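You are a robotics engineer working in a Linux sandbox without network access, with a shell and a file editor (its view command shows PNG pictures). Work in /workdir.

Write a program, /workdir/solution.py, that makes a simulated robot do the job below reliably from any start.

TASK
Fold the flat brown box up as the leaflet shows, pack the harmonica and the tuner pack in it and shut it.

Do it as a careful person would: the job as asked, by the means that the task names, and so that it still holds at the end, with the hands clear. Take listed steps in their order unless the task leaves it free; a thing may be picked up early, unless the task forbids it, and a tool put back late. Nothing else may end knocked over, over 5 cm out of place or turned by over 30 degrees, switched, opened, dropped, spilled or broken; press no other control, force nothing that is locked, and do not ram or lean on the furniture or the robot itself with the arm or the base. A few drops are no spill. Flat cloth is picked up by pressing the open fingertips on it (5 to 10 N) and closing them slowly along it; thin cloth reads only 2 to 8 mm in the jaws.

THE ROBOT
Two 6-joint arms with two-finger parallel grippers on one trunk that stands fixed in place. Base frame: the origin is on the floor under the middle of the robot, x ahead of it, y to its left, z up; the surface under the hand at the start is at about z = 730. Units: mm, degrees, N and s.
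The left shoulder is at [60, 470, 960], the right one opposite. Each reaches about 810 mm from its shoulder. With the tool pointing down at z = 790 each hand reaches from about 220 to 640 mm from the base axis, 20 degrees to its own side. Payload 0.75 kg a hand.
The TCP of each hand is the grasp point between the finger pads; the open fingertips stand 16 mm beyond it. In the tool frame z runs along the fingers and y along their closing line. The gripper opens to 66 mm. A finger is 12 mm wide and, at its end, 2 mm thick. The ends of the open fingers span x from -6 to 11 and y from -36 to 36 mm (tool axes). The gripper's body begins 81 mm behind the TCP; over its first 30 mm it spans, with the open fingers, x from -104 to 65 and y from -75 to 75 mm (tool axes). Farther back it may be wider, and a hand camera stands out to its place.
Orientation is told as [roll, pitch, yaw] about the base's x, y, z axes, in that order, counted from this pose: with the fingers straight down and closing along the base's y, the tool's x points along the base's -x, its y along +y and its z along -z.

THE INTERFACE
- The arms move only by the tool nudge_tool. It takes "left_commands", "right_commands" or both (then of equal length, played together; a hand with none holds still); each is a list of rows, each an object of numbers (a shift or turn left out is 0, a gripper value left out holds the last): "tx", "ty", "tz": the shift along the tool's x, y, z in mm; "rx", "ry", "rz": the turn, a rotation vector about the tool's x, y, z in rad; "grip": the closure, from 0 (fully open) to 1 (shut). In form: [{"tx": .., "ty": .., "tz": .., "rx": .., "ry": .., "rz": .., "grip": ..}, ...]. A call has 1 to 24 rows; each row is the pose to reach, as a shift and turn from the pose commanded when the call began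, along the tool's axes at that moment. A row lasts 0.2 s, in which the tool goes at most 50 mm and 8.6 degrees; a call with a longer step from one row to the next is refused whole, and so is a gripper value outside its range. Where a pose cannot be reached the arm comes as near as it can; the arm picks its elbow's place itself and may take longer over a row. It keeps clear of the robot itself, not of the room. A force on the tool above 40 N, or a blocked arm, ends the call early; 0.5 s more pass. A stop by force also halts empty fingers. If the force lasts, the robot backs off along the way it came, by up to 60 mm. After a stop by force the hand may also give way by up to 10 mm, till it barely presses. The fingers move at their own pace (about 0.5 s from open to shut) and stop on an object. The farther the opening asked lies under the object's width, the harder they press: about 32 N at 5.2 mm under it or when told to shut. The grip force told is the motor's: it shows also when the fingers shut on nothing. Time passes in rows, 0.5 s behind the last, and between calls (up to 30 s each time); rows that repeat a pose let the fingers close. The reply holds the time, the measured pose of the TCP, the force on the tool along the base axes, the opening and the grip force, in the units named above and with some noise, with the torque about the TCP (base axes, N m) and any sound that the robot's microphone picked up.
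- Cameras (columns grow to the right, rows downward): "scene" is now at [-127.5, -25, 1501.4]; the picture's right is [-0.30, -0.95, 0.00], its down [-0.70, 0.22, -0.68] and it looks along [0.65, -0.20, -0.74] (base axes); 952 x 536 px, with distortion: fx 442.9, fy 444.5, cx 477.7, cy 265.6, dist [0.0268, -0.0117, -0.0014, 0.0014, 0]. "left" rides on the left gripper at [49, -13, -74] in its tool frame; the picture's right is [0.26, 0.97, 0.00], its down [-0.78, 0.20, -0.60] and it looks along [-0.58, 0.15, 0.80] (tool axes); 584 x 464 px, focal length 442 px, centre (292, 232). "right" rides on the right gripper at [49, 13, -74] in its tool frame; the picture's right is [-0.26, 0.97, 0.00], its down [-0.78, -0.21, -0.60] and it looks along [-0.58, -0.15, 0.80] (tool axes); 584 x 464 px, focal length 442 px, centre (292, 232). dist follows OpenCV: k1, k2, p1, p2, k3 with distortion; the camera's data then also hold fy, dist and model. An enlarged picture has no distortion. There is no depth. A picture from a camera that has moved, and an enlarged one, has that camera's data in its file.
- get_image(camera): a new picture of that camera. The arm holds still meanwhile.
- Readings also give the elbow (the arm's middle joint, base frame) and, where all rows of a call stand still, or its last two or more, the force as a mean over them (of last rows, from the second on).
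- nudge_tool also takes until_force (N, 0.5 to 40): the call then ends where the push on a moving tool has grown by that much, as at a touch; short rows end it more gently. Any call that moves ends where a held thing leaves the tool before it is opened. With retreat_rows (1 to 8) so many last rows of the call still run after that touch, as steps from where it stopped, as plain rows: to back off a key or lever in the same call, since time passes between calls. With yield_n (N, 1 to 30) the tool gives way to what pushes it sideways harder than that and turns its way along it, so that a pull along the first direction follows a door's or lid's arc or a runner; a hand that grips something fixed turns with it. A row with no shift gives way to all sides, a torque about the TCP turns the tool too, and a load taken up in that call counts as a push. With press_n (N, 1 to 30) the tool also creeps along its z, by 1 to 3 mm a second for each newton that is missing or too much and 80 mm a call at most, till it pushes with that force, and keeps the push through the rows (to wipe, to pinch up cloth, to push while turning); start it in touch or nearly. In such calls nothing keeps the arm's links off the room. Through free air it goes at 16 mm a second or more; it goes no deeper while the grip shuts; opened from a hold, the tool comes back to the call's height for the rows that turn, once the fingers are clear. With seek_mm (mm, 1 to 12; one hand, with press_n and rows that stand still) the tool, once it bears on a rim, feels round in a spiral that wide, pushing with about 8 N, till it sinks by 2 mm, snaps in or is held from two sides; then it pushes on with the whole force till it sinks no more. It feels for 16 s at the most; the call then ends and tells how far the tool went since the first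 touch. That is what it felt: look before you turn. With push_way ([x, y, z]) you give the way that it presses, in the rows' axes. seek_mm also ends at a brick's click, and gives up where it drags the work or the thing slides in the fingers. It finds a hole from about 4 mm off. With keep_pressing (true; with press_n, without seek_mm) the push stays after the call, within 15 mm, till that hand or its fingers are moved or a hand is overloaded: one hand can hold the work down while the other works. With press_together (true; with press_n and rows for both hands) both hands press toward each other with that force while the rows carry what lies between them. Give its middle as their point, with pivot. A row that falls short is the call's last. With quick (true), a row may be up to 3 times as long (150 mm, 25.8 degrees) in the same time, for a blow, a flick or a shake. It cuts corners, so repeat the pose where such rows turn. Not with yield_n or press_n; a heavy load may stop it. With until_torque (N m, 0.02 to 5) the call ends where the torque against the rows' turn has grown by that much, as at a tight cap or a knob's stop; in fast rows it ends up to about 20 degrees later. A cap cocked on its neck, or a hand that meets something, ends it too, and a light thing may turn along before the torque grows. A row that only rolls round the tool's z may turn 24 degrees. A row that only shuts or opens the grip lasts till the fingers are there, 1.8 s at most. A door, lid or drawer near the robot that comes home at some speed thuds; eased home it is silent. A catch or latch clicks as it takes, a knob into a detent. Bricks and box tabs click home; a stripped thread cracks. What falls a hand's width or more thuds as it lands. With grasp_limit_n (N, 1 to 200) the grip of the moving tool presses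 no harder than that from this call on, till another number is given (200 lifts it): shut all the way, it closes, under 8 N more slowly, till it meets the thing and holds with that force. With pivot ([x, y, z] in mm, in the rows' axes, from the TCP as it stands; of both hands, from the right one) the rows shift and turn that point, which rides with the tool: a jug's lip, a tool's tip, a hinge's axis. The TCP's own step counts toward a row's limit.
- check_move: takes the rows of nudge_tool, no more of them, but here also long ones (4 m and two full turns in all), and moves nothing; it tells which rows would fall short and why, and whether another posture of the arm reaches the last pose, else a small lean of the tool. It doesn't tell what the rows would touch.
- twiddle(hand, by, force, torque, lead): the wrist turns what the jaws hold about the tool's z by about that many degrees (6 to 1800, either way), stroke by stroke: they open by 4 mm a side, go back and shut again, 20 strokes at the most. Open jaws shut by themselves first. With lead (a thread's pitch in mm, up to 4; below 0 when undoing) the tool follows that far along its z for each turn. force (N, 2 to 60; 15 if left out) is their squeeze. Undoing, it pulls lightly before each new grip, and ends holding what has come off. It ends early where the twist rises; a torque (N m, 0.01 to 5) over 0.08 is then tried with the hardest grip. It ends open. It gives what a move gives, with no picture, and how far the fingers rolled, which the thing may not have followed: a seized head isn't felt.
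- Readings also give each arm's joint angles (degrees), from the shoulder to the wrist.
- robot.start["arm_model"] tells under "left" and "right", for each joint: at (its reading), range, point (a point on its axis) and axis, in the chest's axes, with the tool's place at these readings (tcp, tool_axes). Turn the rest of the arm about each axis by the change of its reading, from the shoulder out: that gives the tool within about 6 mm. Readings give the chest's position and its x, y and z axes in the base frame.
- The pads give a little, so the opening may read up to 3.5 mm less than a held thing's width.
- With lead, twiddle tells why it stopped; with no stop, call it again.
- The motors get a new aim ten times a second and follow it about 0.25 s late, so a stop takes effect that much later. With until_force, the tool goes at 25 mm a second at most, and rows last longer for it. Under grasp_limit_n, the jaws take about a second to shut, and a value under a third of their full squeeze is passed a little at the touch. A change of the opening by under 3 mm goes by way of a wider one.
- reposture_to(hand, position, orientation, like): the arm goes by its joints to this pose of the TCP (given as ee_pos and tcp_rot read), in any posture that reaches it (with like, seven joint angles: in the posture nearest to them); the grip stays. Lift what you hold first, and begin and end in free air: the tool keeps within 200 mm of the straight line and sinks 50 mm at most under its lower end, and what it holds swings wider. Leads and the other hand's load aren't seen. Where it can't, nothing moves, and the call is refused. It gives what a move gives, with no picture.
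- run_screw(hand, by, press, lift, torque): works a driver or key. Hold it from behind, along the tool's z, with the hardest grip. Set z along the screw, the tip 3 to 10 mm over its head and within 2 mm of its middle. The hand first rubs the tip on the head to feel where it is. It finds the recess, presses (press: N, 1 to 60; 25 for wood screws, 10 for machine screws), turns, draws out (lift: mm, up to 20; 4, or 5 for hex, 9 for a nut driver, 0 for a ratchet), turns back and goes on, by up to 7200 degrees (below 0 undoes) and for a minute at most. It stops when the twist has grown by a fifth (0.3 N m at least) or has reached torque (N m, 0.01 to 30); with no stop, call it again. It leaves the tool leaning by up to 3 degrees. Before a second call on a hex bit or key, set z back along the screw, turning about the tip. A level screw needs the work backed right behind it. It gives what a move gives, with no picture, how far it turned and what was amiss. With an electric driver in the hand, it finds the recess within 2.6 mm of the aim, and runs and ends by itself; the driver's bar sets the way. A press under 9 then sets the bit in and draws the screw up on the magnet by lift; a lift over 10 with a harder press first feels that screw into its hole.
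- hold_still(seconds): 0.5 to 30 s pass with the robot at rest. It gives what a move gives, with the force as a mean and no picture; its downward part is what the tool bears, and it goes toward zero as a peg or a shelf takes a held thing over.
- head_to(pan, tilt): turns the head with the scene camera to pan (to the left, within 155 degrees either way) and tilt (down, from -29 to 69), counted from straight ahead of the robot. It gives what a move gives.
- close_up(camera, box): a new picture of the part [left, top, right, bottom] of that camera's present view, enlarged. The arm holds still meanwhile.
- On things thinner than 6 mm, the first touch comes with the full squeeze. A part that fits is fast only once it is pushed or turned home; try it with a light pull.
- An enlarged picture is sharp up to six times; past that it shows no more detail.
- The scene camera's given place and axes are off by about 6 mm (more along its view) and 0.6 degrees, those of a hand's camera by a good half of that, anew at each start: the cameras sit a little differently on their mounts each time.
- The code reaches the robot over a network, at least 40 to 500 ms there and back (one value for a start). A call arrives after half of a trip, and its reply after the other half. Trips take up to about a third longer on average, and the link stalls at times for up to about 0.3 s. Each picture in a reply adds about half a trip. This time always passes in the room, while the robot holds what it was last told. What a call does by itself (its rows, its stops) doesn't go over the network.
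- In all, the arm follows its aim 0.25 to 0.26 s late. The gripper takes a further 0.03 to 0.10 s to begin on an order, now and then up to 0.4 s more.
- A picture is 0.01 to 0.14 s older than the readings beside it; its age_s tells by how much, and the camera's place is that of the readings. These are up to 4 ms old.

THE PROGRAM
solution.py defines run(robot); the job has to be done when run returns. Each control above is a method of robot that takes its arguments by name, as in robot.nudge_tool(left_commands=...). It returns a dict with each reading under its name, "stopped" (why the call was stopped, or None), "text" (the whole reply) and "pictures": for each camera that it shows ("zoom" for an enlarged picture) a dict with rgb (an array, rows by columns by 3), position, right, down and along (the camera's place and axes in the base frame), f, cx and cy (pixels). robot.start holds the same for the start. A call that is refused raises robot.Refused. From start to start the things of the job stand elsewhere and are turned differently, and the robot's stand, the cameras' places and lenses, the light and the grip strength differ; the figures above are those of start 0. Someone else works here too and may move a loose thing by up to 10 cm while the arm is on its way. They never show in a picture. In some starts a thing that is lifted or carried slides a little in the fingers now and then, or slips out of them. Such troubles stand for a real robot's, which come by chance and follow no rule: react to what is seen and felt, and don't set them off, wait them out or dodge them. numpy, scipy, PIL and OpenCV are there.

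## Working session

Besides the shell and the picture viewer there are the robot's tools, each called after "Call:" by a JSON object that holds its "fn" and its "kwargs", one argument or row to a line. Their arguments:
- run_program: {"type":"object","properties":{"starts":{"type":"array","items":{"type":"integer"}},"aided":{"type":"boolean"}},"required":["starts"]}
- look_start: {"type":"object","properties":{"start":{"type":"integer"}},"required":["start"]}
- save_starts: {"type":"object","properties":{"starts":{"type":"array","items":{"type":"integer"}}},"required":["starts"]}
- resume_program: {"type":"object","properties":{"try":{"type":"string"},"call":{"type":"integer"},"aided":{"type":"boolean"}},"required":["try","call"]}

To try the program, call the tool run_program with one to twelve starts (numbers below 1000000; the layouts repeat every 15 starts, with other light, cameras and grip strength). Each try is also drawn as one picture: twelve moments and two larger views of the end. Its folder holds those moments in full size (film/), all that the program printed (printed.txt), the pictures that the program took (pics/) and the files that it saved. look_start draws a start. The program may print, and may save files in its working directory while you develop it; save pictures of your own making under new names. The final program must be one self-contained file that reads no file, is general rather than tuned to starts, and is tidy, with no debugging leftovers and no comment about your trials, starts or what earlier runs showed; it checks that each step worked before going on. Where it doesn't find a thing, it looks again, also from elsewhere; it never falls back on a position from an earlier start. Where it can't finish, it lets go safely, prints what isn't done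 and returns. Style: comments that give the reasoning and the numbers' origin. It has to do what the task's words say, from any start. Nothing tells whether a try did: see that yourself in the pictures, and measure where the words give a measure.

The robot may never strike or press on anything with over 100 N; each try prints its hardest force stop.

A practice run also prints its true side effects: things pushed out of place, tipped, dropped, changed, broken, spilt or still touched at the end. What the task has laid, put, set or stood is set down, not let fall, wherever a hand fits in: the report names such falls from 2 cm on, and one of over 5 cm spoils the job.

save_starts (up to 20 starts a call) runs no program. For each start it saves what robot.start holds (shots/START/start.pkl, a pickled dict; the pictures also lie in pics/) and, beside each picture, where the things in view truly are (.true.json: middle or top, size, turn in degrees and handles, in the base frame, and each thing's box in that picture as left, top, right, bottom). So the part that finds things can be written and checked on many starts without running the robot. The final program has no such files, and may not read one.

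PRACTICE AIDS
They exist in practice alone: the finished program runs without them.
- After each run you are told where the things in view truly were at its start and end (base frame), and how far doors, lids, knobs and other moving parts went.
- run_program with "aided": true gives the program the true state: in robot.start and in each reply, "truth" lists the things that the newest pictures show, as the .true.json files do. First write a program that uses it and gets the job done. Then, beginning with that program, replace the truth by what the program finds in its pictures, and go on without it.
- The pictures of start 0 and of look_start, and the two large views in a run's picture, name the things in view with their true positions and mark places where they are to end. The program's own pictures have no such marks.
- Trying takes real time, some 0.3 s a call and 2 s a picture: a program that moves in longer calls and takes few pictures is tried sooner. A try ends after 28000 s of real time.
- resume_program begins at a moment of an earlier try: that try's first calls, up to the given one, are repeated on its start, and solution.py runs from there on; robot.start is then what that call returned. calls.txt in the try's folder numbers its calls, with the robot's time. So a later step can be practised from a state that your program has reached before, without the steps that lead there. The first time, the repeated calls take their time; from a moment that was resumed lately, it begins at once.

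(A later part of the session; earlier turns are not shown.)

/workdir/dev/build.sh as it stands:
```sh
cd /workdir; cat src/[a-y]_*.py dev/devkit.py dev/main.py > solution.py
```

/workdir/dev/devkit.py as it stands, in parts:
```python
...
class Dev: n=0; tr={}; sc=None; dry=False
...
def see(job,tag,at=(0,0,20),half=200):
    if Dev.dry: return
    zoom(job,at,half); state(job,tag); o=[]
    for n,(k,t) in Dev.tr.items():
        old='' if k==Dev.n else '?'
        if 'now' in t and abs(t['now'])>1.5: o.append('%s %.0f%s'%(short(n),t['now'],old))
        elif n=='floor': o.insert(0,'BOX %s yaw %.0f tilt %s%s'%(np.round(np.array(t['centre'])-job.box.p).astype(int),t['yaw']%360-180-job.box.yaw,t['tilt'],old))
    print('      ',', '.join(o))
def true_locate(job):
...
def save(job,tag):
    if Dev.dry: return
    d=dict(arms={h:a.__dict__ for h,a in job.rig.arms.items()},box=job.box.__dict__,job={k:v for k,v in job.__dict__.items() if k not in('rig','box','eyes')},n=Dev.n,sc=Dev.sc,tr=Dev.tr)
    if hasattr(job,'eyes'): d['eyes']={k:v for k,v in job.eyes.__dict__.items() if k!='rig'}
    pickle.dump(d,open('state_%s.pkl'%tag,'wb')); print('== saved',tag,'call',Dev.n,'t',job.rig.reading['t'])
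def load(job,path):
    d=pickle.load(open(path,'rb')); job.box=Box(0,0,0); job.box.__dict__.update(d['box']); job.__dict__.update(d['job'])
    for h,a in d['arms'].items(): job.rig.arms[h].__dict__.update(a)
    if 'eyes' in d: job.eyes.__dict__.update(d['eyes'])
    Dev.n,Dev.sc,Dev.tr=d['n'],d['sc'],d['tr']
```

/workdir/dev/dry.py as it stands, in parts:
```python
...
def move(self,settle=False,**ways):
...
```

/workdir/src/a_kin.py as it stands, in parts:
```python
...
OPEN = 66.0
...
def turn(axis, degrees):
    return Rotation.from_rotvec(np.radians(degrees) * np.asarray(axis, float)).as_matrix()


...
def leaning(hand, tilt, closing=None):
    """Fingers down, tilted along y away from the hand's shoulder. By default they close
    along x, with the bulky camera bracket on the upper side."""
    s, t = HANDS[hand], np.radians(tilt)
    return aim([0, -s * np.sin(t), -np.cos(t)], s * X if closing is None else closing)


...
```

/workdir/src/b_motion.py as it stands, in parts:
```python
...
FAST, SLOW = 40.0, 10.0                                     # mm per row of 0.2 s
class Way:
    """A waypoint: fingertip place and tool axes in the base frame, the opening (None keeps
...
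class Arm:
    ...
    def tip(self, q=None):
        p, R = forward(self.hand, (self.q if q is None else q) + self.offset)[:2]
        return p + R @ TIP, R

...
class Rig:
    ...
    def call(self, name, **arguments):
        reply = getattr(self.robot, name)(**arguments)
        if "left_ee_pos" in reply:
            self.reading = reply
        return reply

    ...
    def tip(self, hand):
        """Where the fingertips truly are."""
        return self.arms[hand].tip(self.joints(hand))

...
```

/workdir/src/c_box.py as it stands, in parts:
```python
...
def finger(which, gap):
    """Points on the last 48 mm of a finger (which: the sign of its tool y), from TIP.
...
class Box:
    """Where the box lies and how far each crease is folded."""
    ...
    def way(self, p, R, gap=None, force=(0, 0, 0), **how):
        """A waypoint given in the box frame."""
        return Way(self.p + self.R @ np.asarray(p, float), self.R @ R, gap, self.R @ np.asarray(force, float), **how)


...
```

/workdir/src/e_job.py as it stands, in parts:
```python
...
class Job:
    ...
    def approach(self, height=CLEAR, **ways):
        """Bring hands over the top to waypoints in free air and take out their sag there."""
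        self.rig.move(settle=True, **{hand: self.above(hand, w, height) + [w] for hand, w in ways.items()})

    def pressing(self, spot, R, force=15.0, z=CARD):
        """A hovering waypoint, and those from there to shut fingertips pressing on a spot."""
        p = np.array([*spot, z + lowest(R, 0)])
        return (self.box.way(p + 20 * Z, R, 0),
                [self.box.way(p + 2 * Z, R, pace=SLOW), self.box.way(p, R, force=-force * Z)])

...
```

View /workdir/pics/m.png

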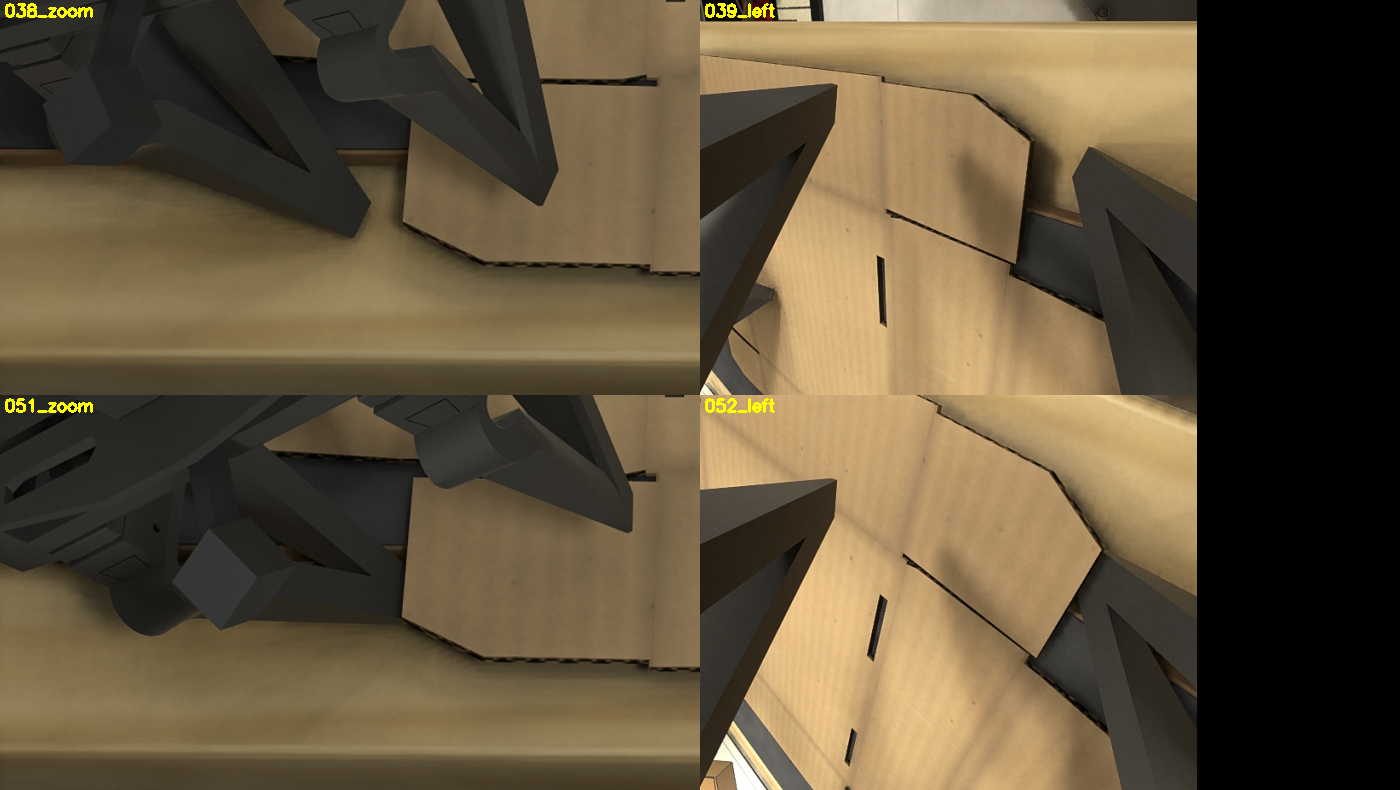

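```bash
cd /workdir && for r in 005 006 007 008 009 010 011 012 013 014 015 016; do echo "=== $r"; wc -l runs/${r}_start0/printed.txt | cut -d' ' -f1; tail -n 14 runs/${r}_start0/solution.py | cut -c1-170 | grep -v '^$' | tail -9; done 2>&1 | head -130
```

```text
=== 005
29
    b.zoom(c+[-110,0,20],120)
    b.save('a')
    for x in (-143,-139,-135,-131):
        b.go('left',P(x,-3)); b.show('left'); 
    b.zoom(c+[-110,0,20],120); b.truth()
    for a in (5,10,20,30):
        t=np.radians(a)
        b.go('left',P(-86.5-46*np.cos(t),46*np.sin(t))); b.show('left'); b.truth()
    b.zoom(c+[-110,0,20],120); b.truth()
=== 006
15
    for z in (5,-1):
        b.go('left',P(-150,z)); b.show('left')
    for x in (-143,-139,-135,-131):
        b.go('left',P(x,-1)); b.show('left'); 
    b.zoom(c+[-110,0,20],120); b.truth()
    for a in (10,20,30):
        t=np.radians(a)
        b.go('left',P(-86.5-45*np.cos(t),45*np.sin(t)),step=3); b.show('left'); b.zoom(c+[-110,0,20],120); b.truth()
    b.save('a')
=== 007
32
        b.go('left',P(-146,4)); b.go('left',P(-146,0)); b.show('left')
        b.go('left',P(-139.5+push,0),step=2); b.show('left')
        b.zoom(c+[-130,0,10],60)
        for z in (4,8,14,22):
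            b.go('left',P(-139.5+push+z*z/100,z),step=2); b.show('left'); b.zoom(c+[-130,0,10],60); b.c=c; b.truth(); b.c=c-at
        if b.tr['right side'][1]['now']>10: break
        b.go('left',P(-150,30))
    b.save('a')
    pickle.dump(LOG,open('log.pkl','wb'))
=== 008
11
        b.c=c-at
        b.go('left',P(-150,30),Rl,grip=g); b.learn('left')
        b.go('left',P(-146,4)); b.go('left',P(-146,-2))
        b.go('left',P(-139.5+push,-2)+[0,push*.5,0],step=4); b.show('left')
        b.go('left',P(-139.5+push,16)+[0,push*.5,0],step=st); b.show('left'); b.zoom(c+[-130,0,10],60); b.c=c; b.truth(); b.c=c-at
        if b.tr['right side'][1]['now']>8: break
        b.go('left',P(-150,30))
    b.save('a')
    pickle.dump(LOG,open('log.pkl','wb'))
=== 009
15
    def see(tag): b.zoom(c+[-90,0,20],130); print(tag,b.last['t'],b.last['left_ft_force'],end=''); b.truth()
    b.go('left',P(-115,30),step=3); see('lift')
    b.go('left',P(-150,30),step=10); see('off')
    b.go('left',A(0,58)+[0,0,3],step=10);
    for a in (60,90,110,130):
        b.path('left',[(A(t),Rl) for t in range(10 if a==60 else a-60,a+1,10)],step=8); see('at %d'%a)
        b.path('left',[(A(t),Rl) for t in range(a,max(9,a-60),-10)],step=8); see('back')
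        b.call('hold_still',seconds=10); see('later')
    b.save('a')
=== 010
17
        print(tag,b.last['t'],b.last['left_ft_force'],p,end=''); b.truth()
    b.go('left',P(-115,30),step=3)
    b.go('left',P(-150,30),step=10); b.go('left',P(-150,-1),step=10);
    b.go('left',P(-126,-1),step=5); see('under')
    for a,back in ((60,0),(90,20),(110,30),(130,40),(150,50)):
        b.path('left',[(A(t),Rl) for t in range(max(0,back-20),a+1,10)],step=8); see('at %d'%a)
        b.path('left',[(A(t),Rl) for t in range(a,back-1,-10)],step=8); see('back')
        b.call('hold_still',seconds=10); see('later')
    b.save('a')
=== 011
19
        print(tag,b.last['t'],b.last['left_ft_force'],p,end=''); b.truth()
    b.go('left',P(-108,28,42),step=3); see('up')
    b.go('left',P(-104,38,36),step=3); see('up')
    b.go('left',P(-98,44),step=3); see('up')
    for a,back in ((70,30),(90,30),(110,40),(130,50),(150,60)):
        b.path('left',[(A(t),Rl) for t in range(70 if a==70 else back-10,a+1,10)],step=8); see('at %d'%a)
        b.path('left',[(A(t),Rl) for t in range(a,back-1,-10)],step=8); see('back')
        b.call('hold_still',seconds=10); see('later')
    b.save('a')
=== 012
18
    # B: flat under the end of the ear
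    Rl=frame(lean(-90,45),[0,-1,1]); at=Rl@(np.array([3.6,-34.5,16.5])-TIP)
    b.go('left',P(-108,150,30),Rl); b.learn('left')
    b.go('left',P(-108,146,4)); b.go('left',P(-108,146,-1)); see('B0',at)
    for k in (10,20,30):
        b.go('left',P(-108,137.6-k,-1),step=5); see('B%d'%k,at)
    b.go('left',P(-108,137.6-30,12),step=5); see('Bup',at)
    b.save('a')
    pickle.dump(LOG,open('log.pkl','wb'))
=== 013
16
    # B: flat under the end of the ear
    Rl=frame(lean(-90,45),[0,-1,1]); at=Rl@(np.array([3.6,-34.5,16.5])-TIP)
    b.go('left',P(-108,150,30),Rl); b.learn('left')
    b.go('left',P(-108,146,4)); b.go('left',P(-108,146,-1)); see('B0',at)
    for k in (10,20,30):
        b.go('left',P(-108,137.6-k,-1),step=5); see('B%d'%k,at)
    b.go('left',P(-108,137.6-30,12),step=5); see('Bup',at)
    b.save('a')
    pickle.dump(LOG,open('log.pkl','wb'))
=== 014
19
    b.path('left',way); see('lifted')
    b.path('left',[(A(60,54),Rl),(A(60,66),Rl)]); see('free')
    b.path('left',[(A(t,68),Rl) for t in(45,30,15,5)]+[(A(8),Rl)]); see('under')
    back=10
    for a,nb in ((70,30),(90,40),(110,50),(130,60)):
        b.path('left',[(A(t),Rl) for t in range(back,a+1,10)],step=8); see('at %d'%a)
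        b.path('left',[(A(t),Rl) for t in range(a,nb-1,-10)],step=8); see('back'); back=nb
        b.call('hold_still',seconds=10); see('later')
    b.save('a')
=== 015
27
    b.path('left',way); see('lifted')
    b.path('left',[(A(t),Rl) for t in (30,40,50)],step=8); see('50')
    b.path('left',[(A(t),Rl) for t in (40,30,20,10)],step=8); see('back')
    back=10
    for a,nb in ((70,30),(90,40),(110,50),(130,60)):
        b.path('left',[(A(t),Rl) for t in range(back,a+1,10)],step=8); see('at %d'%a)
        b.path('left',[(A(t),Rl) for t in range(a,nb-1,-10)],step=8); see('back'); back=nb
        b.call('hold_still',seconds=10); see('later')
    b.save('a')
=== 016
15
    b.path('left',way); see('lifted')
    b.path('left',[(A(t),Rl) for t in (30,40,50)],step=8); see('50')
    b.path('left',[(A(t),Rl) for t in (40,30,20,10)],step=8); see('back')
    back=10
    for a,nb in ((70,30),(90,40),(110,50),(130,60)):
        b.path('left',[(A(t),Rl) for t in range(back,a+1,10)],step=8); see('at %d'%a)
        b.path('left',[(A(t),Rl) for t in range(a,nb-1,-10)],step=8); see('back'); back=nb
```

```bash
cd /workdir && tail -n 22 runs/007_start0/solution.py | cut -c1-200 | head -14; cat runs/007_start0/printed.txt | cut -c1-200; echo; tail -n 16 runs/008_start0/solution.py | head -8| cut -c1-200; cat runs/008_start0/printed.txt | cut -c1-200; echo; cat runs/013_start0/printed.txt | cut -c1-200; tail -n 20 runs/013_start0/solution.py | head -12 | cut -c1-200
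```

```text
def run(robot):
    b,c=setup(robot)
    b.call('head_to',pan=0,tilt=52)
    Rr=frame(lean(70,35),[-1,0,0])
    b.go('left',c+[-100,150,200],frame(lean(-90,30),[1,0,0])); b.learn('left')
    b.go('right',c+[0,-70,60],Rr,grip=1); b.learn('right')
    b.go('right',c+[0,-70,8]); b.go('right',c+[-4,-74,-5]); b.go('right',c+[-9,-79,-12]); b.show('right')
    for roll,ln,push in ((25,30,12),(40,10,12),(10,30,12)):
        Rl=rv([0,-np.radians(roll),0])@frame(lean(-90,ln),[1,0,0])
        at=Rl@(np.array([8.7,-33,16.5])-TIP)
        def P(x,z): return c+[x,20,z]-at
        b.c=c-at
        b.go('left',P(-150,30),Rl); b.learn('left')
        b.go('left',P(-146,4)); b.go('left',P(-146,0)); b.show('left')
6  r goal [ -9. -79. -12.] err [10.4 10.1 17.8] [ 2.  -1.4 -0.3] F [1.7, 2.1, 15.0] gap 0.0
9  l goal [-146.   20.    0.] err [1.8 0.4 0.7] [ 0.4 -0.3 -0.1] F [-0.7, 2.3, 3.1] gap 66.0
10  l goal [-127.5   20.    -0. ] err [-11.3  -9.1   0.3] [-0.   0.  -1.4] F [-6.2, 3.6, 5.3] gap 66.0
13  l goal [-127.3   20.     4. ] err [-11.4  -8.7  -2.3] [ 0.2  0.4 -1.1] F [-2.2, -2.4, -3.7] gap 66.0
    14 BOX [1. 0. 1.] -180.0 0, R side 2
15  l goal [-126.9   20.     8. ] err [ 2.4 -1.2 -1.2] [ 0.3 -0.1  0.1] F [0.4, -1.0, -3.4] gap 66.0
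    16 BOX [1. 0. 1.] -180.0 0, R side 1
17  l goal [-125.5   20.    14. ] err [ 1.1 -1.8 -0.5] [ 0.6  0.1 -0.1] F [0.8, -0.3, -2.9] gap 66.0
    18 BOX [1. 0. 1.] -180.0 0, R side 1
19  l goal [-122.7   20.    22. ] err [-0.7 -2.8 -0.5] [ 0.5  0.2 -0.4] F [1.0, -0.4, -2.0] gap 66.0
    20 BOX [1. 0. 1.] -180.0 0, R side 1
24  l goal [-146.   20.    0.] err [-1.1 -0.3  0.2] [ 0.4  0.3 -0.3] F [-2.4, 4.7, 3.7] gap 66.0
25  l goal [-127.5   20.     0. ] err [-11.7  -6.6   0.2] [ 0.2  0.6 -1.2] F [-4.8, 5.1, 4.4] gap 66.0
27  l goal [-127.3   20.     4. ] err [-11.6  -6.6  -2.4] [ 0.2  0.8 -0.9] F [-2.2, -3.6, -3.4] gap 66.0
    28 BOX [1. 0. 1.] -180.0 0
29  l goal [-126.9   20.     8. ] err [ 2.2  1.5 -2.1] [0.5 0.5 0.4] F [1.6, -1.8, -3.5] gap 66.0
    30 BOX [1. 0. 1.] 180.0 0
31  l goal [-125.5   20.    14. ] err [ 0.8  1.  -2.3] [0.6 0.6 0.3] F [0.8, -0.8, -3.3] gap 66.0
    32 BOX [1. 0. 1.] 180.0 0
33  l goal [-122.7   20.    22. ] err [ 0.3 -1.5 -0.8] [0.2 0.6 0.1] F [0.7, -1.2, -4.3] gap 66.0
    34 BOX [1. 0. 1.] 180.0 0
38  l goal [-146.   20.   -0.] err [-2.  -1.3  0.9] [-0.   0.2 -0. ] F [-0.8, 0.9, 2.1] gap 66.0
39  l goal [-127.5   20.     0. ] err [-12.2  -2.6  -1.1] [ 0.2  0.8 -1.2] F [-6.4, 7.3, 3.9] gap 66.0
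41  l goal [-127.3   20.     4. ] err [-11.9  -2.8  -4. ] [ 0.6  0.9 -1.2] F [-1.8, -1.5, -4.0] gap 66.0
    42 BOX [ 1. -1.  1.] 180.0 0, R side 1
43  l goal [-126.9   20.     8. ] err [-12.4  -2.7  -4.4] [ 0.7  0.9 -1.2] F [-0.5, -1.7, -4.2] gap 66.0
    44 BOX [ 1. -1.  1.] 180.0 0, R side 1
45  l goal [-125.5   20.    14. ] err [ 0.   1.7 -0.7] [ 0.2  0.4 -0. ] F [0.7, -1.6, -3.6] gap 66.0
    46 BOX [ 1. -1.  1.] 180.0 0, R side 1
47  l goal [-122.7   20.    22. ] err [-1.9  1.9 -2.1] [ 0.5  0.5 -0.3] F [0.8, 0.0, -3.3] gap 66.0
    48 BOX [ 1. -1.  1.] 180.0 0, R side 1
saved a call 49

    b.go('right',c+[0,-50,8]); b.go('right',c+[-4,-54,-5]); b.go('right',c+[-17,-64,-21],step=5); b.show('right')
    for roll,ln,push,st in ((0,20,24,8),(15,10,24,8),(15,10,34,3),(35,0,34,8),(-5,30,34,3)):
        Rl=rv([0,-np.radians(roll),0])@frame(lean(-90,ln),[1,0,0])
        g=0 if roll>8 else 1
        at=Rl@(np.array([8.7,-33*(1-g),16.5])-TIP)
        if g: Rl=rv([0,-np.radians(roll+25),0])@frame(lean(-90,ln),[1,0,0]); at=Rl@(np.array([8.7,0,16.5])-TIP)
        def P(x,z): return c+[x,30,z]-at
        b.c=c-at
6  r goal [-17. -64. -21.] err [18.4 14.1 26.8] [ 2.5 -2.4 -0.7] F [8.1, 8.0, 14.5] gap 0.0
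10  l goal [-115.5   42.    -2. ] err [-26.3 -19.    1.5] [-0.5  0.4 -2.8] F [-10.6, 3.8, 7.5] gap 0.0
11  l goal [-115.5   42.    16. ] err [ 6.1 -1.2  0.7] [-0.2 -0.2  0.4] F [1.9, -3.7, -3.4] gap 0.0
    13 BOX [ 0. -1.  1.] -180.0 0
18  l goal [-115.5   42.    -2. ] err [-25.2 -14.7   0.5] [-0.1  1.1 -2.5] F [-11.1, 7.9, 6.2] gap 66.0
19  l goal [-115.5   42.    16. ] err [ 1.7  1.  -1.4] [0.3 0.7 0.5] F [1.2, -0.2, -3.7] gap 66.0
    20 BOX [-1. -2.  1.] 180.0 0, R side 1
25  l goal [-105.5   47.    -2. ] err [-35.2 -18.8   0.5] [-0.4  1.  -2.5] F [-12.0, 5.0, 5.3] gap 66.0
26  l goal [-105.5   47.    16. ] err [-33.2 -18.2  -5.6] [-0.1  1.3 -2. ] F [-3.9, -7.8, -5.2] gap 66.0
    27 BOX [ 0. -2.  1.] 180.0 0, R side 14
saved a call 27

16  r goal [ -0. -50.   8.] err [ 0.8 -0.7 -2.7] [-0.9 -0.8  1. ] F [5.0, 6.8, 20.0] gap 0.0
[[ 82.  57.   0.]
 [ 43. -61. -67.]
 [-38.  55. -74.]]
A0 [-0.1, 1.5, 1.7] [-143.8   29.     1.5]    21 BOX [ 0. -1.  1.] -180.0 0
A15 [-10.1, 9.9, 8.7] [-142.5   28.3   -1. ]    23 BOX [ 0. -1.  1.] -180.0 0
A30 [-14.2, 11.3, 10.4] [-142.4   28.    -1.4]    25 BOX [ 0. -1.  1.] -180.0 0
A40 [-16.6, 12.0, 12.7] [-142.1   27.6   -1.8]    27 BOX [ 0. -1.  1.] -180.0 0
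Aup [-7.1, -2.8, -4.5] [-141.8   27.7    3.4]    29 BOX [ 0. -1.  1.] -180.0 0, R side 6
Aoff [1.1, -1.1, -3.7] [-154.6   30.2   62.7]    32 BOX [ 0. -2.  1.] 180.0 0
B0 [2.3, -0.9, -2.1] [-127.    79.6   48. ]    36 BOX [ 0. -2.  1.] 180.0 0
B10 [-2.5, 2.1, 2.3] [-118.7   70.    46.6]    38 BOX [ 0. -2.  1.] 180.0 0
B20 [-2.4, 3.1, 1.9] [-111.5   65.9   39.4]    40 BOX [ 0. -2.  1.] 180.0 0
B30 [-2.8, 1.6, 1.9] [-111.7   65.7   39.1]    42 BOX [ 0. -2.  1.] 180.0 0
Bup [1.9, -1.6, -1.3] [-95.5  83.   36.2]    44 BOX [ 0. -2.  1.] 180.0 0
saved a call 44
    # A: corner first under the near side
    Rl=frame(lean(-90,42),[1,0,0])@rv([0,0,np.radians(-55)])
    if (Rl@[0,1,0])[2]<0: Rl=frame(lean(-90,42),[1,0,0])@rv([0,0,np.radians(55)])
    at=Rl@(np.array([8.7,-34.5,16.5])-TIP); print(Rl.round(2)*100)
    def P(x,y,z): return c+[x,y,z]-at
    b.go('left',P(-150,30,30),Rl); b.learn('left')
    b.go('left',P(-147,30,4)); b.go('left',P(-147,30,-1)); see('A0',at)
    for k in (15,30,40):
        b.go('left',P(-139.5+k,30+k*.4,-1),step=5); see('A%d'%k,at)
    b.go('left',P(-139.5+35,44,12),step=5); see('Aup',at)
    b.go('left',P(-155,30,12)); b.go('left',P(-155,30,60)); see('Aoff',at)
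    # B: flat under the end of the ear
```

```bash
cd /workdir && cat runs/020_start0/printed.txt | cut -c1-220; python3 -c "
import json
for t in json.load(open('shots/0/pics/000_scene.true.json')): print(t)
" | cut -c1-330
```

```text
== saved slid call 5 t 8.5
8 13s levered: L[84 161 28] e[-4 -1 0] F[4 -2 -2] g0 R[-122 -226  -1] e[-1 1 -2] F[-1 -2 14] g0
       BOX [-3  0 22] yaw 0 tilt 10, wing- -12
11 19s in: L[133 98 24] e[1 -1 -1] F[-4 2 2] g66 R[-122 -226  -1] e[-2 1 -2] F[-3 0 14] g0
       BOX [-6  0 35] yaw 0 tilt 17, wing- -6, front -2
15 25s held: L[134 98 24] e[1 -1 -2] F[-3 2 1] g66 R[0 -26  5] e[0 -1 -1] F[-1 -1 18] g0
       BOX [-2  0  1] yaw 0 tilt 0, fear+ 20
17 27s deep: L[135 59 21] e[2 4 -4] F[-7 8 3] g66 R[0 -27  5] e[0 -2 -1] F[-1 -2 18] g0
       BOX [-1 -1  1] yaw 0 tilt 0, fear+ 49
20 34s side held: L[61 48 47] e[-15 -6 -9] F[3 -2 -2] g66 R[0 -26  5] e[0 -1 -1] F[1 0 18] g0
       BOX [-1 -1  1] yaw 0 tilt 0, fear+ 52
22 35s side 1: L[121 54 54] e[0 1 -1] F[-5 3 2] g66 R[0 -26  5] e[0 -1 -1] F[0 0 18] g0
       BOX [-1 -1  1] yaw 0 tilt 0, fear+ 50
== saved side1 call 22 t 35.2
STOP 25 stopped in row 7 (left hand): the force on the tool passed its limit at 54 N (the readings are from after the stop); the commanded pose is now the measured one
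Traceback (most recent call last):
  File "solution.py", line 529, in run
    job=begin(robot); part1(job)
                      ~~~~~^^^^^
  File "solution.py", line 524, in part1
    stage('side2'); true_locate(job); job.fold_side(s,False); see(job,'side 2'); save(job,'sides')
                                      ~~~~~~~~~~~~~^^^^^^^^^
  File "solution.py", line 422, in fold_side
    self.rig.move(left=[level(150, z, pace=SLOW, rest=1), level(122, z, pace=SLOW)])
    ~~~~~~~~~~~~~^^^^^^^^^^^^^^^^^^^^^^^^^^^^^^^^^^^^^^^^^^^^^^^^^^^^^^^^^^^^^^^^^^^
  File "solution.py", line 208, in move
    self.send(rows[first:first + 24])
    ~~~~~~~~~^^^^^^^^^^^^^^^^^^^^^^^^
  File "solution.py", line 227, in send
    raise Trouble(reply["stopped"])
<run_path>.Trouble: stopped in row 7 (left hand): the force on the tool passed its limit at 54 N (the readings are from after the stop); the commanded pose is now the measured one
time_s
things
```

```bash
cd /workdir && for r in 009 010 011 012 014 017 018 019; do echo "== $r"; head -n 12 runs/${r}_start0/printed.txt | cut -c1-150; done; tail -n 22 runs/011_start0/solution.py | head -13 | cut -c1-200
```

```text
== 009
lift 38.2 [-7.6, 8.4, -1.4]    29 BOX [ 0. -3.  1.] 179.0 0, R side 26
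off 39.7 [3.1, -5.6, -2.1]    31 BOX [ 0. -3.  1.] 179.0 0, R side 7
at 60 43.2 [-1.0, 1.4, -0.7]    34 BOX [ 0. -3.  1.] 179.0 0, R side 7
back 45.1 [-0.8, 0.3, 2.0]    36 BOX [ 0. -3.  1.] 179.0 0, R side 7
later 56.0 [-0.6, 1.0, 1.8]    38 BOX [-1. -3.  1.] 179.0 0, R side 6
at 90 58.3 [-2.1, 4.5, 0.6]    40 BOX [-1. -3.  1.] 179.0 0, R side 6
back 60.3 [2.1, -3.7, -1.1]    42 BOX [-1. -3.  1.] 179.0 0, R side 6
later 71.0 [1.6, -1.8, -0.2]    44 BOX [-1. -3.  1.] 179.0 0, R side 6
at 110 73.1 [-3.3, 3.7, 0.6]    46 BOX [-1. -3.  1.] 179.0 0, R side 6
back 75.0 [3.4, -5.8, -2.2]    48 BOX [-1. -4.  1.] 179.0 0, R side 6
later 85.8 [2.4, -3.0, -1.7]    50 BOX [-1. -4.  1.] 179.0 0, R side 6
at 130 87.9 [-3.6, 4.6, 1.6]    52 BOX [-1. -4.  1.] 179.0 0, R side 6
== 010
under 42.6 [-7.1, 8.0, 5.9] [-138.2   26.3   -1.3]    32 BOX [ 0. -3.  1.] 179.0 0, R side 8
at 60 44.7 [-1.0, 2.1, -0.2] [-112.1   28.7   38.7]    34 BOX [ 0. -3.  1.] 179.0 0, R side 8
back 46.8 [-0.3, 0.6, 3.2] [-128.3   29.     5.1]    36 BOX [ 0. -3.  1.] 179.0 0, R side 4
later 57.6 [0.9, 0.3, 2.6] [-128.7   29.3    3.4]    38 BOX [-1. -3.  1.] 179.0 0, R side 2
at 90 60.3 [-2.8, 4.3, 1.1] [-91.3  28.2  43.1]    40 BOX [-1. -3.  1.] 179.0 0, R side 6
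back 62.7 [0.9, 0.6, 1.9] [-126.9   29.4   16.6]    42 BOX [-1. -3.  1.] 179.0 0, R side 6
later 73.4 [-0.1, 0.5, 1.0] [-127.7   30.3   14.1]    44 BOX [-1. -4.  1.] 179.0 0, R side 6
at 110 76.5 [-2.4, 5.4, 1.3] [-76.2  30.8  40.2]    46 BOX [-1. -4.  1.] 179.0 0, R side 6
back 79.0 [0.5, 0.3, 1.2] [-124.4   28.6   25.9]    48 BOX [-1. -4.  1.] 179.0 0, R side 6
later 89.8 [-1.3, 2.9, 0.7] [-125.    30.6   22.8]    50 BOX [-1. -4.  1.] 179.0 0, R side 6
at 130 92.9 [-2.8, 3.7, 1.7] [-63.8  29.5  33.3]    52 BOX [-1. -4.  1.] 179.0 0, R side 6
back 95.6 [1.8, -3.5, -0.8] [-119.9   30.7   28.8]    54 BOX [-1. -4.  1.] 179.0 0, R side 6
== 011
up 37.6 [1.1, -0.2, -3.2] [-110.4   43.6   26.2]    29 BOX [ 0. -2.  1.] 179.0 0, R side 1
up 39.5 [-2.2, 4.1, 1.0] [-106.3   36.3   36.7]    31 BOX [ 0. -3.  1.] 179.0 0, R side 1
up 41.0 [-3.1, 4.5, 0.9] [-101.6   30.1   42.9]    33 BOX [ 0. -3.  1.] 179.0 0, R side 1
at 70 42.0 [2.6, -4.3, -0.6] [-103.7   31.    39.6]    35 BOX [ 0. -3.  1.] 179.0 0, R side 1
back 43.7 [-0.1, -0.9, 1.9] [-124.7   29.9   24.1]    37 BOX [ 0. -3.  1.] 179.0 0, R side 1
later 54.4 [-0.7, 1.1, 1.1] [-126.    31.4   20.9]    39 BOX [-1. -3.  1.] 179.0 0, R side 1
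at 90 56.8 [-3.1, 5.2, 1.2] [-91.7  29.7  43.8]    41 BOX [-1. -3.  1.] 179.0 0, R side 1
back 59.0 [-0.3, -0.2, 2.5] [-124.6   28.5   23.5]    43 BOX [-1. -3.  1.] 179.0 0, R side 1
later 69.8 [-0.8, 1.3, 0.9] [-125.6   29.2   20.7]    45 BOX [-1. -3.  1.] 179.0 0, R side 1
at 110 72.3 [-3.0, 4.7, 0.7] [-76.1  30.3  39.3]    47 BOX [-1. -3.  1.] 179.0 0, R side 2
back 74.6 [1.5, -2.4, -0.4] [-120.2   30.2   26.5]    49 BOX [-1. -3.  1.] 179.0 0, R side 2
later 85.3 [1.5, -1.6, 0.3] [-120.9   30.9   26.5]    51 BOX [-1. -3.  1.] 179.0 0, R side 2
== 012
Traceback (most recent call last):
  File "solution.py", line 175, in run
    q=q0+J@F/K; b.play({'right':[(q,None)]*4})
                ~~~~~~^^^^^^^^^^^^^^^^^^^^^^^^
  File "solution.py", line 139, in play
    r=s.call('nudge_tool',**args,**k)
  File "solution.py", line 103, in call
    r=getattr(s.r,name)(**k); s.n+=1
== 014
5  r goal [ -0. -50.   6.] err [ 1.   0.2 -0.7] [-0.1 -0.2  0. ] F [6.9, 3.2, 20.4] gap 0.0
down 15.0 [0.2, 0.0, 1.7] [-143.3   27.9    1.2]    10 BOX [0. 0. 1.] -180.0 0
push 16.7 [-14.4, 8.2, 7.7] [-139.3   31.3   -0.8]    12 BOX [0. 0. 1.] -180.0 0
lifted 21.5 [0.4, -0.2, -3.3] [-88.2  55.4  33.4]    14 BOX [0. 0. 1.] 180.0 0
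free 23.3 [2.7, -4.0, -2.6] [-119.5   29.3   59.8]    16 BOX [0. 0. 1.] 180.0 0
under 25.1 [-1.8, 2.9, 0.5] [-129.8   29.4    4.6]    18 BOX [0. 0. 1.] 180.0 0
at 70 27.2 [-1.1, 1.0, 0.4] [-104.6   30.7   38. ]    20 BOX [ 0. -1.  1.] 180.0 0
back 29.0 [0.4, 0.1, 2.0] [-122.3   28.    24.1]    22 BOX [ 0. -1.  1.] 180.0 0
later 39.7 [-0.1, -0.2, 0.7] [-123.2   29.3   21.5]    24 BOX [ 0. -1.  1.] 180.0 0
at 90 41.8 [-2.8, 3.3, 0.5] [-88.   29.1  44. ]    26 BOX [ 0. -1.  1.] 180.0 0
back 43.8 [0.8, -0.2, 0.9] [-118.2   28.9   29.3]    28 BOX [ 0. -1.  1.] 180.0 0
later 54.5 [-0.1, 1.4, 0.3] [-119.4   29.7   26.5]    30 BOX [-1. -1.  1.] 180.0 0
== 017
4  l goal [ 92.5 163.    2. ] err [-0.9  1.7 -2.2] [-0.2  0.6  0.2] F [-3.2, 2.3, 10.5] gap 0.0
4  r goal [ 137. -227.    2.] err [-1.4 -0.7  1.8] [0.2 0.6 0. ] F [-10.0, -5.2, 15.7] gap 0.0
5  l goal [ 42.5 163.    2. ] err [ 0.3  4.1 -1.1] [-0.   0.5 -0.2] F [8.1, -0.5, 1.8] gap 0.0
5  r goal [  87. -227.    2.] err [ 2.  -1.9  2.5] [ 0.3 -0.2  0. ] F [6.8, -0.3, 2.7] gap 0.0
    8 BOX [-41.   1.   1.] 180.0 0
11  r goal [ -0. -50.   6.] err [ 1.8 -1.3 -0.6] [-0.1 -0.2 -0.1] F [-1.2, -2.0, 16.9] gap 0.0
down 23.4 [-3.2, 5.3, 4.7] [-149.5   31.1   -7.6]    14 BOX [0. 0. 1.] 180.0 0
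saved pre call 14
push 24.4 [-4.4, 5.3, 5.9] [-136.3   31.4   -7.5]    16 BOX [0. 0. 1.] 180.0 0
lifted 27.2 [-6.5, 2.3, -5.0] [-132.1   32.    13.2]    18 BOX [1. 0. 1.] 180.0 0, R side 24
50 28.7 [-4.3, 2.5, -5.5] [-129.3   29.5   21. ]    20 BOX [1. 0. 1.] 180.0 0, R side 32
back 30.3 [-3.2, 0.2, 1.3] [-134.2   26.6    5.8]    22 BOX [1. 0. 1.] 180.0 0, R side 15
== 018
free 92.8 [0.2, 0.1, 1.0] [-122.7   29.4   14.2]    48 BOX [2. 0. 1.] 179.0 0, R side 58
later 113.5 [0.1, -0.2, 0.8] [-126.    30.6   10.2]    50 BOX [1. 0. 1.] 179.0 0, R side 58
at 120 116.4 [-5.3, 3.5, 2.9] [-66.4  30.9  36.4]    52 BOX [1. 0. 1.] 179.0 0, R side 123
free 119.5 [-0.6, 0.0, 1.7] [-123.9   28.4   15.4]    54 BOX [1. 0. 1.] 179.0 0, R side 63
at 120 122.5 [-4.8, 3.3, 2.9] [-64.4  31.   36.2]    56 BOX [1. 0. 1.] 179.0 0, R side 125
free 125.4 [-0.9, 0.6, 2.4] [-123.7   29.9   13.3]    58 BOX [1. 0. 1.] 179.0 0, R side 67
at 120 128.3 [-4.9, 2.1, 3.8] [-64.   32.4  36.1]    60 BOX [1. 0. 1.] 179.0 0, R side 125
held 149.3 [-2.9, 0.5, 2.5] [-62.3  32.2  35.1]    62 BOX [2. 0. 1.] 179.0 0, R side 128
free 152.2 [0.3, -0.5, 1.6] [-124.7   28.5   15.9]    64 BOX [2. 0. 1.] 179.0 0, R side 76
at 150 155.8 [-10.7, 11.8, 15.5] [-54.2  30.   25.8]    66 BOX [2. 0. 1.] 179.0 0, R back ear -18, R front ear -18, R side 144
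free 159.4 [-0.5, -0.7, 1.1] [-124.6   29.5   14.4]    68 BOX [2. 0. 1.] 179.0 0, R back ear -7, R front ear -7, R side 80
at 170 163.3 [-15.2, 20.4, 28.2] [-49.9  25.9  20.9]    70 BOX [ 2. -1.  1.] 179.0 0, R back ear -46, R front ear -47, R side 153
== 019
held 30 123.6 [-2.4, 0.9, 2.4] [-83.   30.5  42.3]    49 BOX [ 2. -1.  1.] 179.0 0, R side 98
free 125.7 [0.4, -0.8, 0.4] [-118.    28.9   26.7]    51 BOX [ 2. -1.  1.] 179.0 0, R side 58
held 90 219.6 [-2.4, 0.5, 2.1] [-80.5  31.3  42.5]    56 BOX [ 3. -1.  1.] 179.0 0, R side 99
free 221.5 [-0.2, -0.2, 2.1] [-117.5   28.6   27.2]    58 BOX [ 3. -1.  1.] 179.0 0, R side 58
held 3 227.6 [-5.4, 3.1, 2.0] [-65.9  29.4  33.2]    61 BOX [ 3. -1.  1.] 179.0 0, R side 124
free 230.2 [1.2, 0.2, 2.1] [-116.6   30.3   29.4]    63 BOX [ 3. -1.  1.] 179.0 0, R side 70
held 10 243.3 [-3.9, 2.2, 1.7] [-63.9  30.1  34.8]    66 BOX [ 3. -1.  1.] 179.0 0, R side 124
free 245.8 [-0.7, -0.7, 1.1] [-114.8   30.4   28.6]    68 BOX [ 3. -1.  1.] 179.0 0, R side 73
held 30 278.9 [-2.5, 1.3, 2.4] [-61.9  31.   33.4]    71 BOX [ 3. -1.  1.] 179.0 0, R side 128
free 281.5 [0.4, -0.3, 1.6] [-115.2   28.    31. ]    73 BOX [ 3. -1.  1.] 179.0 0, R side 76
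held 60 345.2 [-2.1, 0.2, 2.1] [-60.5  32.   32.5]    77 BOX [ 4. -1.  1.] 179.0 0, R side 129
free 347.7 [0.7, -0.7, 1.0] [-116.1   29.6   29.2]    79 BOX [ 4. -1.  1.] 179.0 0, R side 77
            elif n=='': o.append('BOX %s %s %s%s'%(np.array(t['centre'])-s.c,t['yaw'],t['tilt'],old))
        print('   ',s.n,', '.join(o))
def setup(robot):
    b=Bot(robot); b.c=np.array([451,-34,738.])
    b.arm['left'].off=np.array([0.42,0.76,-0.84,-1.97,1.68,-1.65]); b.arm['right'].off=np.array([0.68,0.03,-0.19,-1.1,-0.07,1.31])
    return b,b.c
def run(robot):
    b,c=setup(robot); b.load('/workdir/runs/008_start0/state_a.pkl'); b.c=c
    Rl=b.arm['left'].goal()[1]; at=Rl@(np.array([8.7,-33,16.5])-TIP)
    def P(x,z,y=30): return c+[x,y,z]-at
    def A(a,r=42): t=np.radians(a); return P(-86.5-r*np.cos(t)-1.5*np.sin(t),1.5+r*np.sin(t))
    def see(tag):
        b.zoom(c+[-90,0,20],130); p,R=b.meas('left'); p=p+at-c
```

```bash
cd /workdir && cat > dev/main.py <<'EOF'
def stage(t):
    if Dev.dry: Dev.stage(t)
def begin(robot):
    job=Job(robot); Dev.job=job
    T={t['name']:t for t in robot.start['truth']}; t=T['flat brown box']
    job.box=Box(t['centre'][0],t['centre'][1],t['yaw']%360-180)
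    if not Dev.dry:
        job.rig.arms['left'].offset=np.array([0.42,0.76,-0.84,-1.97,1.68,-1.65]); job.rig.arms['right'].offset=np.array([0.68,0.03,-0.19,-1.1,-0.07,1.31])
    job.rig.call('head_to',pan=0,tilt=52)
    return job
def corner(R,which,gap,way):
    P=finger(which,gap)@R.T; z=P[:,2].min(); P=P[P[:,2]<z+2.5]; c=P[np.argmax(P@way)].copy(); c[2]=z; return c
def lift(job,s,roll,lean,push,pace):
    box=job.box; R=turn(Y,s*roll)@leaning('left',lean); c=corner(R,s,OPEN,-s*X)
    def at(a,r,z=0,f=(0,0,0),**k):
        T=turn(Y,-s*a); w=box.way(np.array([-s*86.5,45,0])+T@np.array([s*r,0,z])-c,R,OPEN,T@np.array(f,float),**k)
        w.angles={('side',-s):a}; w.tilt=(T,(np.eye(3)-T)@np.array([-s*86.5,0,1.5])); return w
    job.approach(left=at(0,233,15))
    job.rig.move(left=[at(0,233,2,pace=SLOW),at(0,231,0,(0,0,-2),rest=1),at(0,225.5,0,(-s*push,0,-1),pace=3,rest=1)])
    see(job,'butt')
    job.rig.move(left=[at(a,225.5,0,(-s*push,0,1.5),pace=pace) for a in (3,8,15)])
    see(job,'15')
    if Dev.dry or Dev.tr['floor'][1]['tilt']>5:
        job.rig.move(left=[at(a,225,0,(-s*push*.7,0,1.5),pace=pace*1.5) for a in (24,33,42)]); see(job,'42')
        job.rig.move(left=[at(a,225,0,(-s*4,0,0),pace=25) for a in (30,20,10,2)]+[at(2,235)]); see(job,'down')
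        return True
def run(robot):
    job=begin(robot); box=job.box; s=-1; true_locate(job)
    hover,press=job.pressing((-s*124,-45),turn(Z,-15)@leaning('right',38),18)
    job.approach(right=hover); job.rig.move(right=press); save(job,'pressed')
    for roll,lean,push,pace in ((8,30,7,12),(15,15,10,12),(25,15,12,12)):
        print(roll,lean,push,pace)
        if lift(job,s,roll,lean,push,pace): break
    p,R=job.rig.tip('right'); job.rig.move(right=[Way(p+5*Z,R),Way(p+60*Z,R)]); see(job,'free'); save(job,'a')
EOF
sh dev/build.sh && python3 dev/dry.py 0
```

```text
8 30 7 12
layout 0 time 20
```

Call:
{"fn": "run_program", "kwargs": {
  "starts": [0],
  "aided": true
}}

```text
start 0: the program ran to its end; ended at 20 s after 16 calls; force stops 0; side effects: none; picture: runs/022_start0/film.png
truly, at the start (base frame, mm): flat brown box middle [451.0, -34.0, 739.0], turned -180.0 degrees; harmonica middle [517.0, 221.0, 748.0], turned 159.0 degrees; flat brown box inside top [451.0, -36.0, 741.0], turned -180.0 degrees; tuner pack middle [549.0, -430.0, 749.0], turned 180.0 degrees; flat brown box right lid wing middle [350.0, -249.0, 739.0], turned to 0.0 degrees (shut 90.0, open 0.0); flat brown box right back ear middle [339.0, -142.0, 739.0], turned to 0.0 degrees (shut 90.0, open 0.0); flat brown box lid middle [452.0, -245.0, 739.0], turned to 0.0 degrees (shut 90.0, open 0.0); flat brown box back wall middle [452.0, -142.0, 739.0], turned to -0.0 degrees (shut 90.0, open 0.0); black work board middle [452.0, -112.0, 734.0], turned -90.0 degrees; flat brown box right side middle [338.0, -34.0, 739.0], turned to -0.0 degrees (shut 90.0, open 0.0); flat brown box lid flap middle [453.0, -344.0, 739.0], turned to 0.0 degrees (shut 90.0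, open 0.0); flat brown box left lid wing middle [555.0, -248.0, 739.0], turned to 0.0 degrees (shut 90.0, open 0.0); flat brown box left back ear middle [565.0, -141.0, 739.0], turned to 0.0 degrees (shut 90.0, open 0.0); flat brown box right front ear middle [338.0, 73.0, 739.0], turned to -0.0 degrees (shut 90.0, open 0.0); flat brown box left side middle [564.0, -33.0, 739.0], turned to -0.0 degrees (shut 90.0, open 0.0); flat brown box front wall middle [451.0, 74.0, 739.0], turned to -0.0 degrees (shut 90.0, open 0.0)
truly, at the end (base frame, mm): flat brown box middle [453.0, -34.0, 739.0], turned -180.0 degrees; harmonica middle [517.0, 221.0, 748.0], turned 159.0 degrees; tuner pack middle [549.0, -430.0, 749.0], turned 180.0 degrees; flat brown box right side middle [340.0, -35.0, 740.0], turned to 0.3 degrees (shut 90.0, open 0.0); flat brown box right front ear middle [340.0, 73.0, 740.0], turned to -0.0 degrees (shut 90.0, open 0.0); flat brown box left side middle [566.0, -33.0, 742.0], turned to 5.8 degrees (shut 90.0, open 0.0); flat brown box left back ear middle [566.0, -141.0, 743.0], turned to 1.2 degrees (shut 90.0, open 0.0); flat brown box front wall middle [453.0, 74.0, 740.0], turned to 0.0 degrees (shut 90.0, open 0.0); black work board middle [452.0, -112.0, 734.0], turned -90.0 degrees; flat brown box back wall middle [454.0, -142.0, 740.0], turned to 0.2 degrees (shut 90.0, open 0.0); flat brown box right back ear middle [341.0, -142.0, 740.0], turned to -0.0 degrees (shut 90.0, open 0.0); flat brown box wall top middle [453.0, 104.0, 740.0], turned to -0.0 degrees (shut 90.0, open 0.0); flat brown box inner wall middle [452.0, 134.0, 740.0], turned to -0.0 degrees (shut 90.0, open 0.0); flat brown box left front ear middle [566.0, 74.0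, 742.0], turned to 0.1 degrees (shut 90.0, open 0.0); flat brown box left lid wing middle [557.0, -248.0, 740.0], turned to 1.2 degrees (shut 90.0, open 0.0); box leaflet middle [776.0, -129.0, 863.0], turned -88.0 degrees
truly, parts that move: flat brown box right lid wing turns from 90 (shut) to 0 (open) degrees: 0 at the start, 0 to 0 on the way, 0 at the end; flat brown box right back ear turns from 90 (shut) to 0 (open) degrees: 0 at the start, -0.1 to 0.1 on the way, -0 at the end; flat brown box lid turns from 90 (shut) to 0 (open) degrees: 0 at the start, -0.2 to 0 on the way, -0.2 at the end; flat brown box back wall turns from 90 (shut) to 0 (open) degrees: -0 at the start, -0 to 4 on the way, 0.2 at the end; flat brown box right side turns from 90 (shut) to 0 (open) degrees: -0 at the start, -0.1 to 4.7 on the way, 0.3 at the end; flat brown box lid flap turns from 90 (shut) to 0 (open) degrees: 0 at the start, 0 to 0 on the way, 0 at the end; flat brown box left lid wing turns from 90 (shut) to 0 (open) degrees: 0 at the start, 0 to 1.3 on the way, 1.2 at the end; flat brown box left back ear turns from 90 (shut) to 0 (open) degrees: 0 at the start, 0 to 1.2 on the way, 1.2 at the end
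== saved pressed call 5 t 6.6
8 30 7 12
8 12s butt: L[-106  43  6] e[1 3 -1] F[-12  6  6] g66 R[123 -45  6] e[-1 0 0] F[-2 -2 24] g0
       BOX [1 1 2] yaw -0 tilt 0
10 14s 15: L[-98 43 64] e[1 2 -2] F[-8 2 -3] g66 R[124 -45  6] e[0 0 0] F[-2 -2 23] g0
       BOX [ 4  0 22] yaw -0 tilt 14, back 4, side- 5, side+ 13
12 16s 42: L[-30 55 155] e[18 15 -3] F[-4 4 0] g66 R[124 -45  6] e[0 0 0] F[-2 0 24] g0
       BOX [2 0 3] yaw -0 tilt 1
14 19s down: L[-114  38  19] e[2 -3 3] F[3 -3 -3] g66 R[124 -45  6] e[0 0 0] F[-1 0 23] g0
       BOX [2 0 3] yaw -0 tilt 1
16 20s free: L[-114  38  19] e[2 -3 4] F[2 -3 -3] g66 R[123 -44 63] e[-1 1 -3] F[6 2 -3] g0
       BOX [2 0 1] yaw -0 tilt 0, side+ 6
== saved a call 16 t 20.3
```

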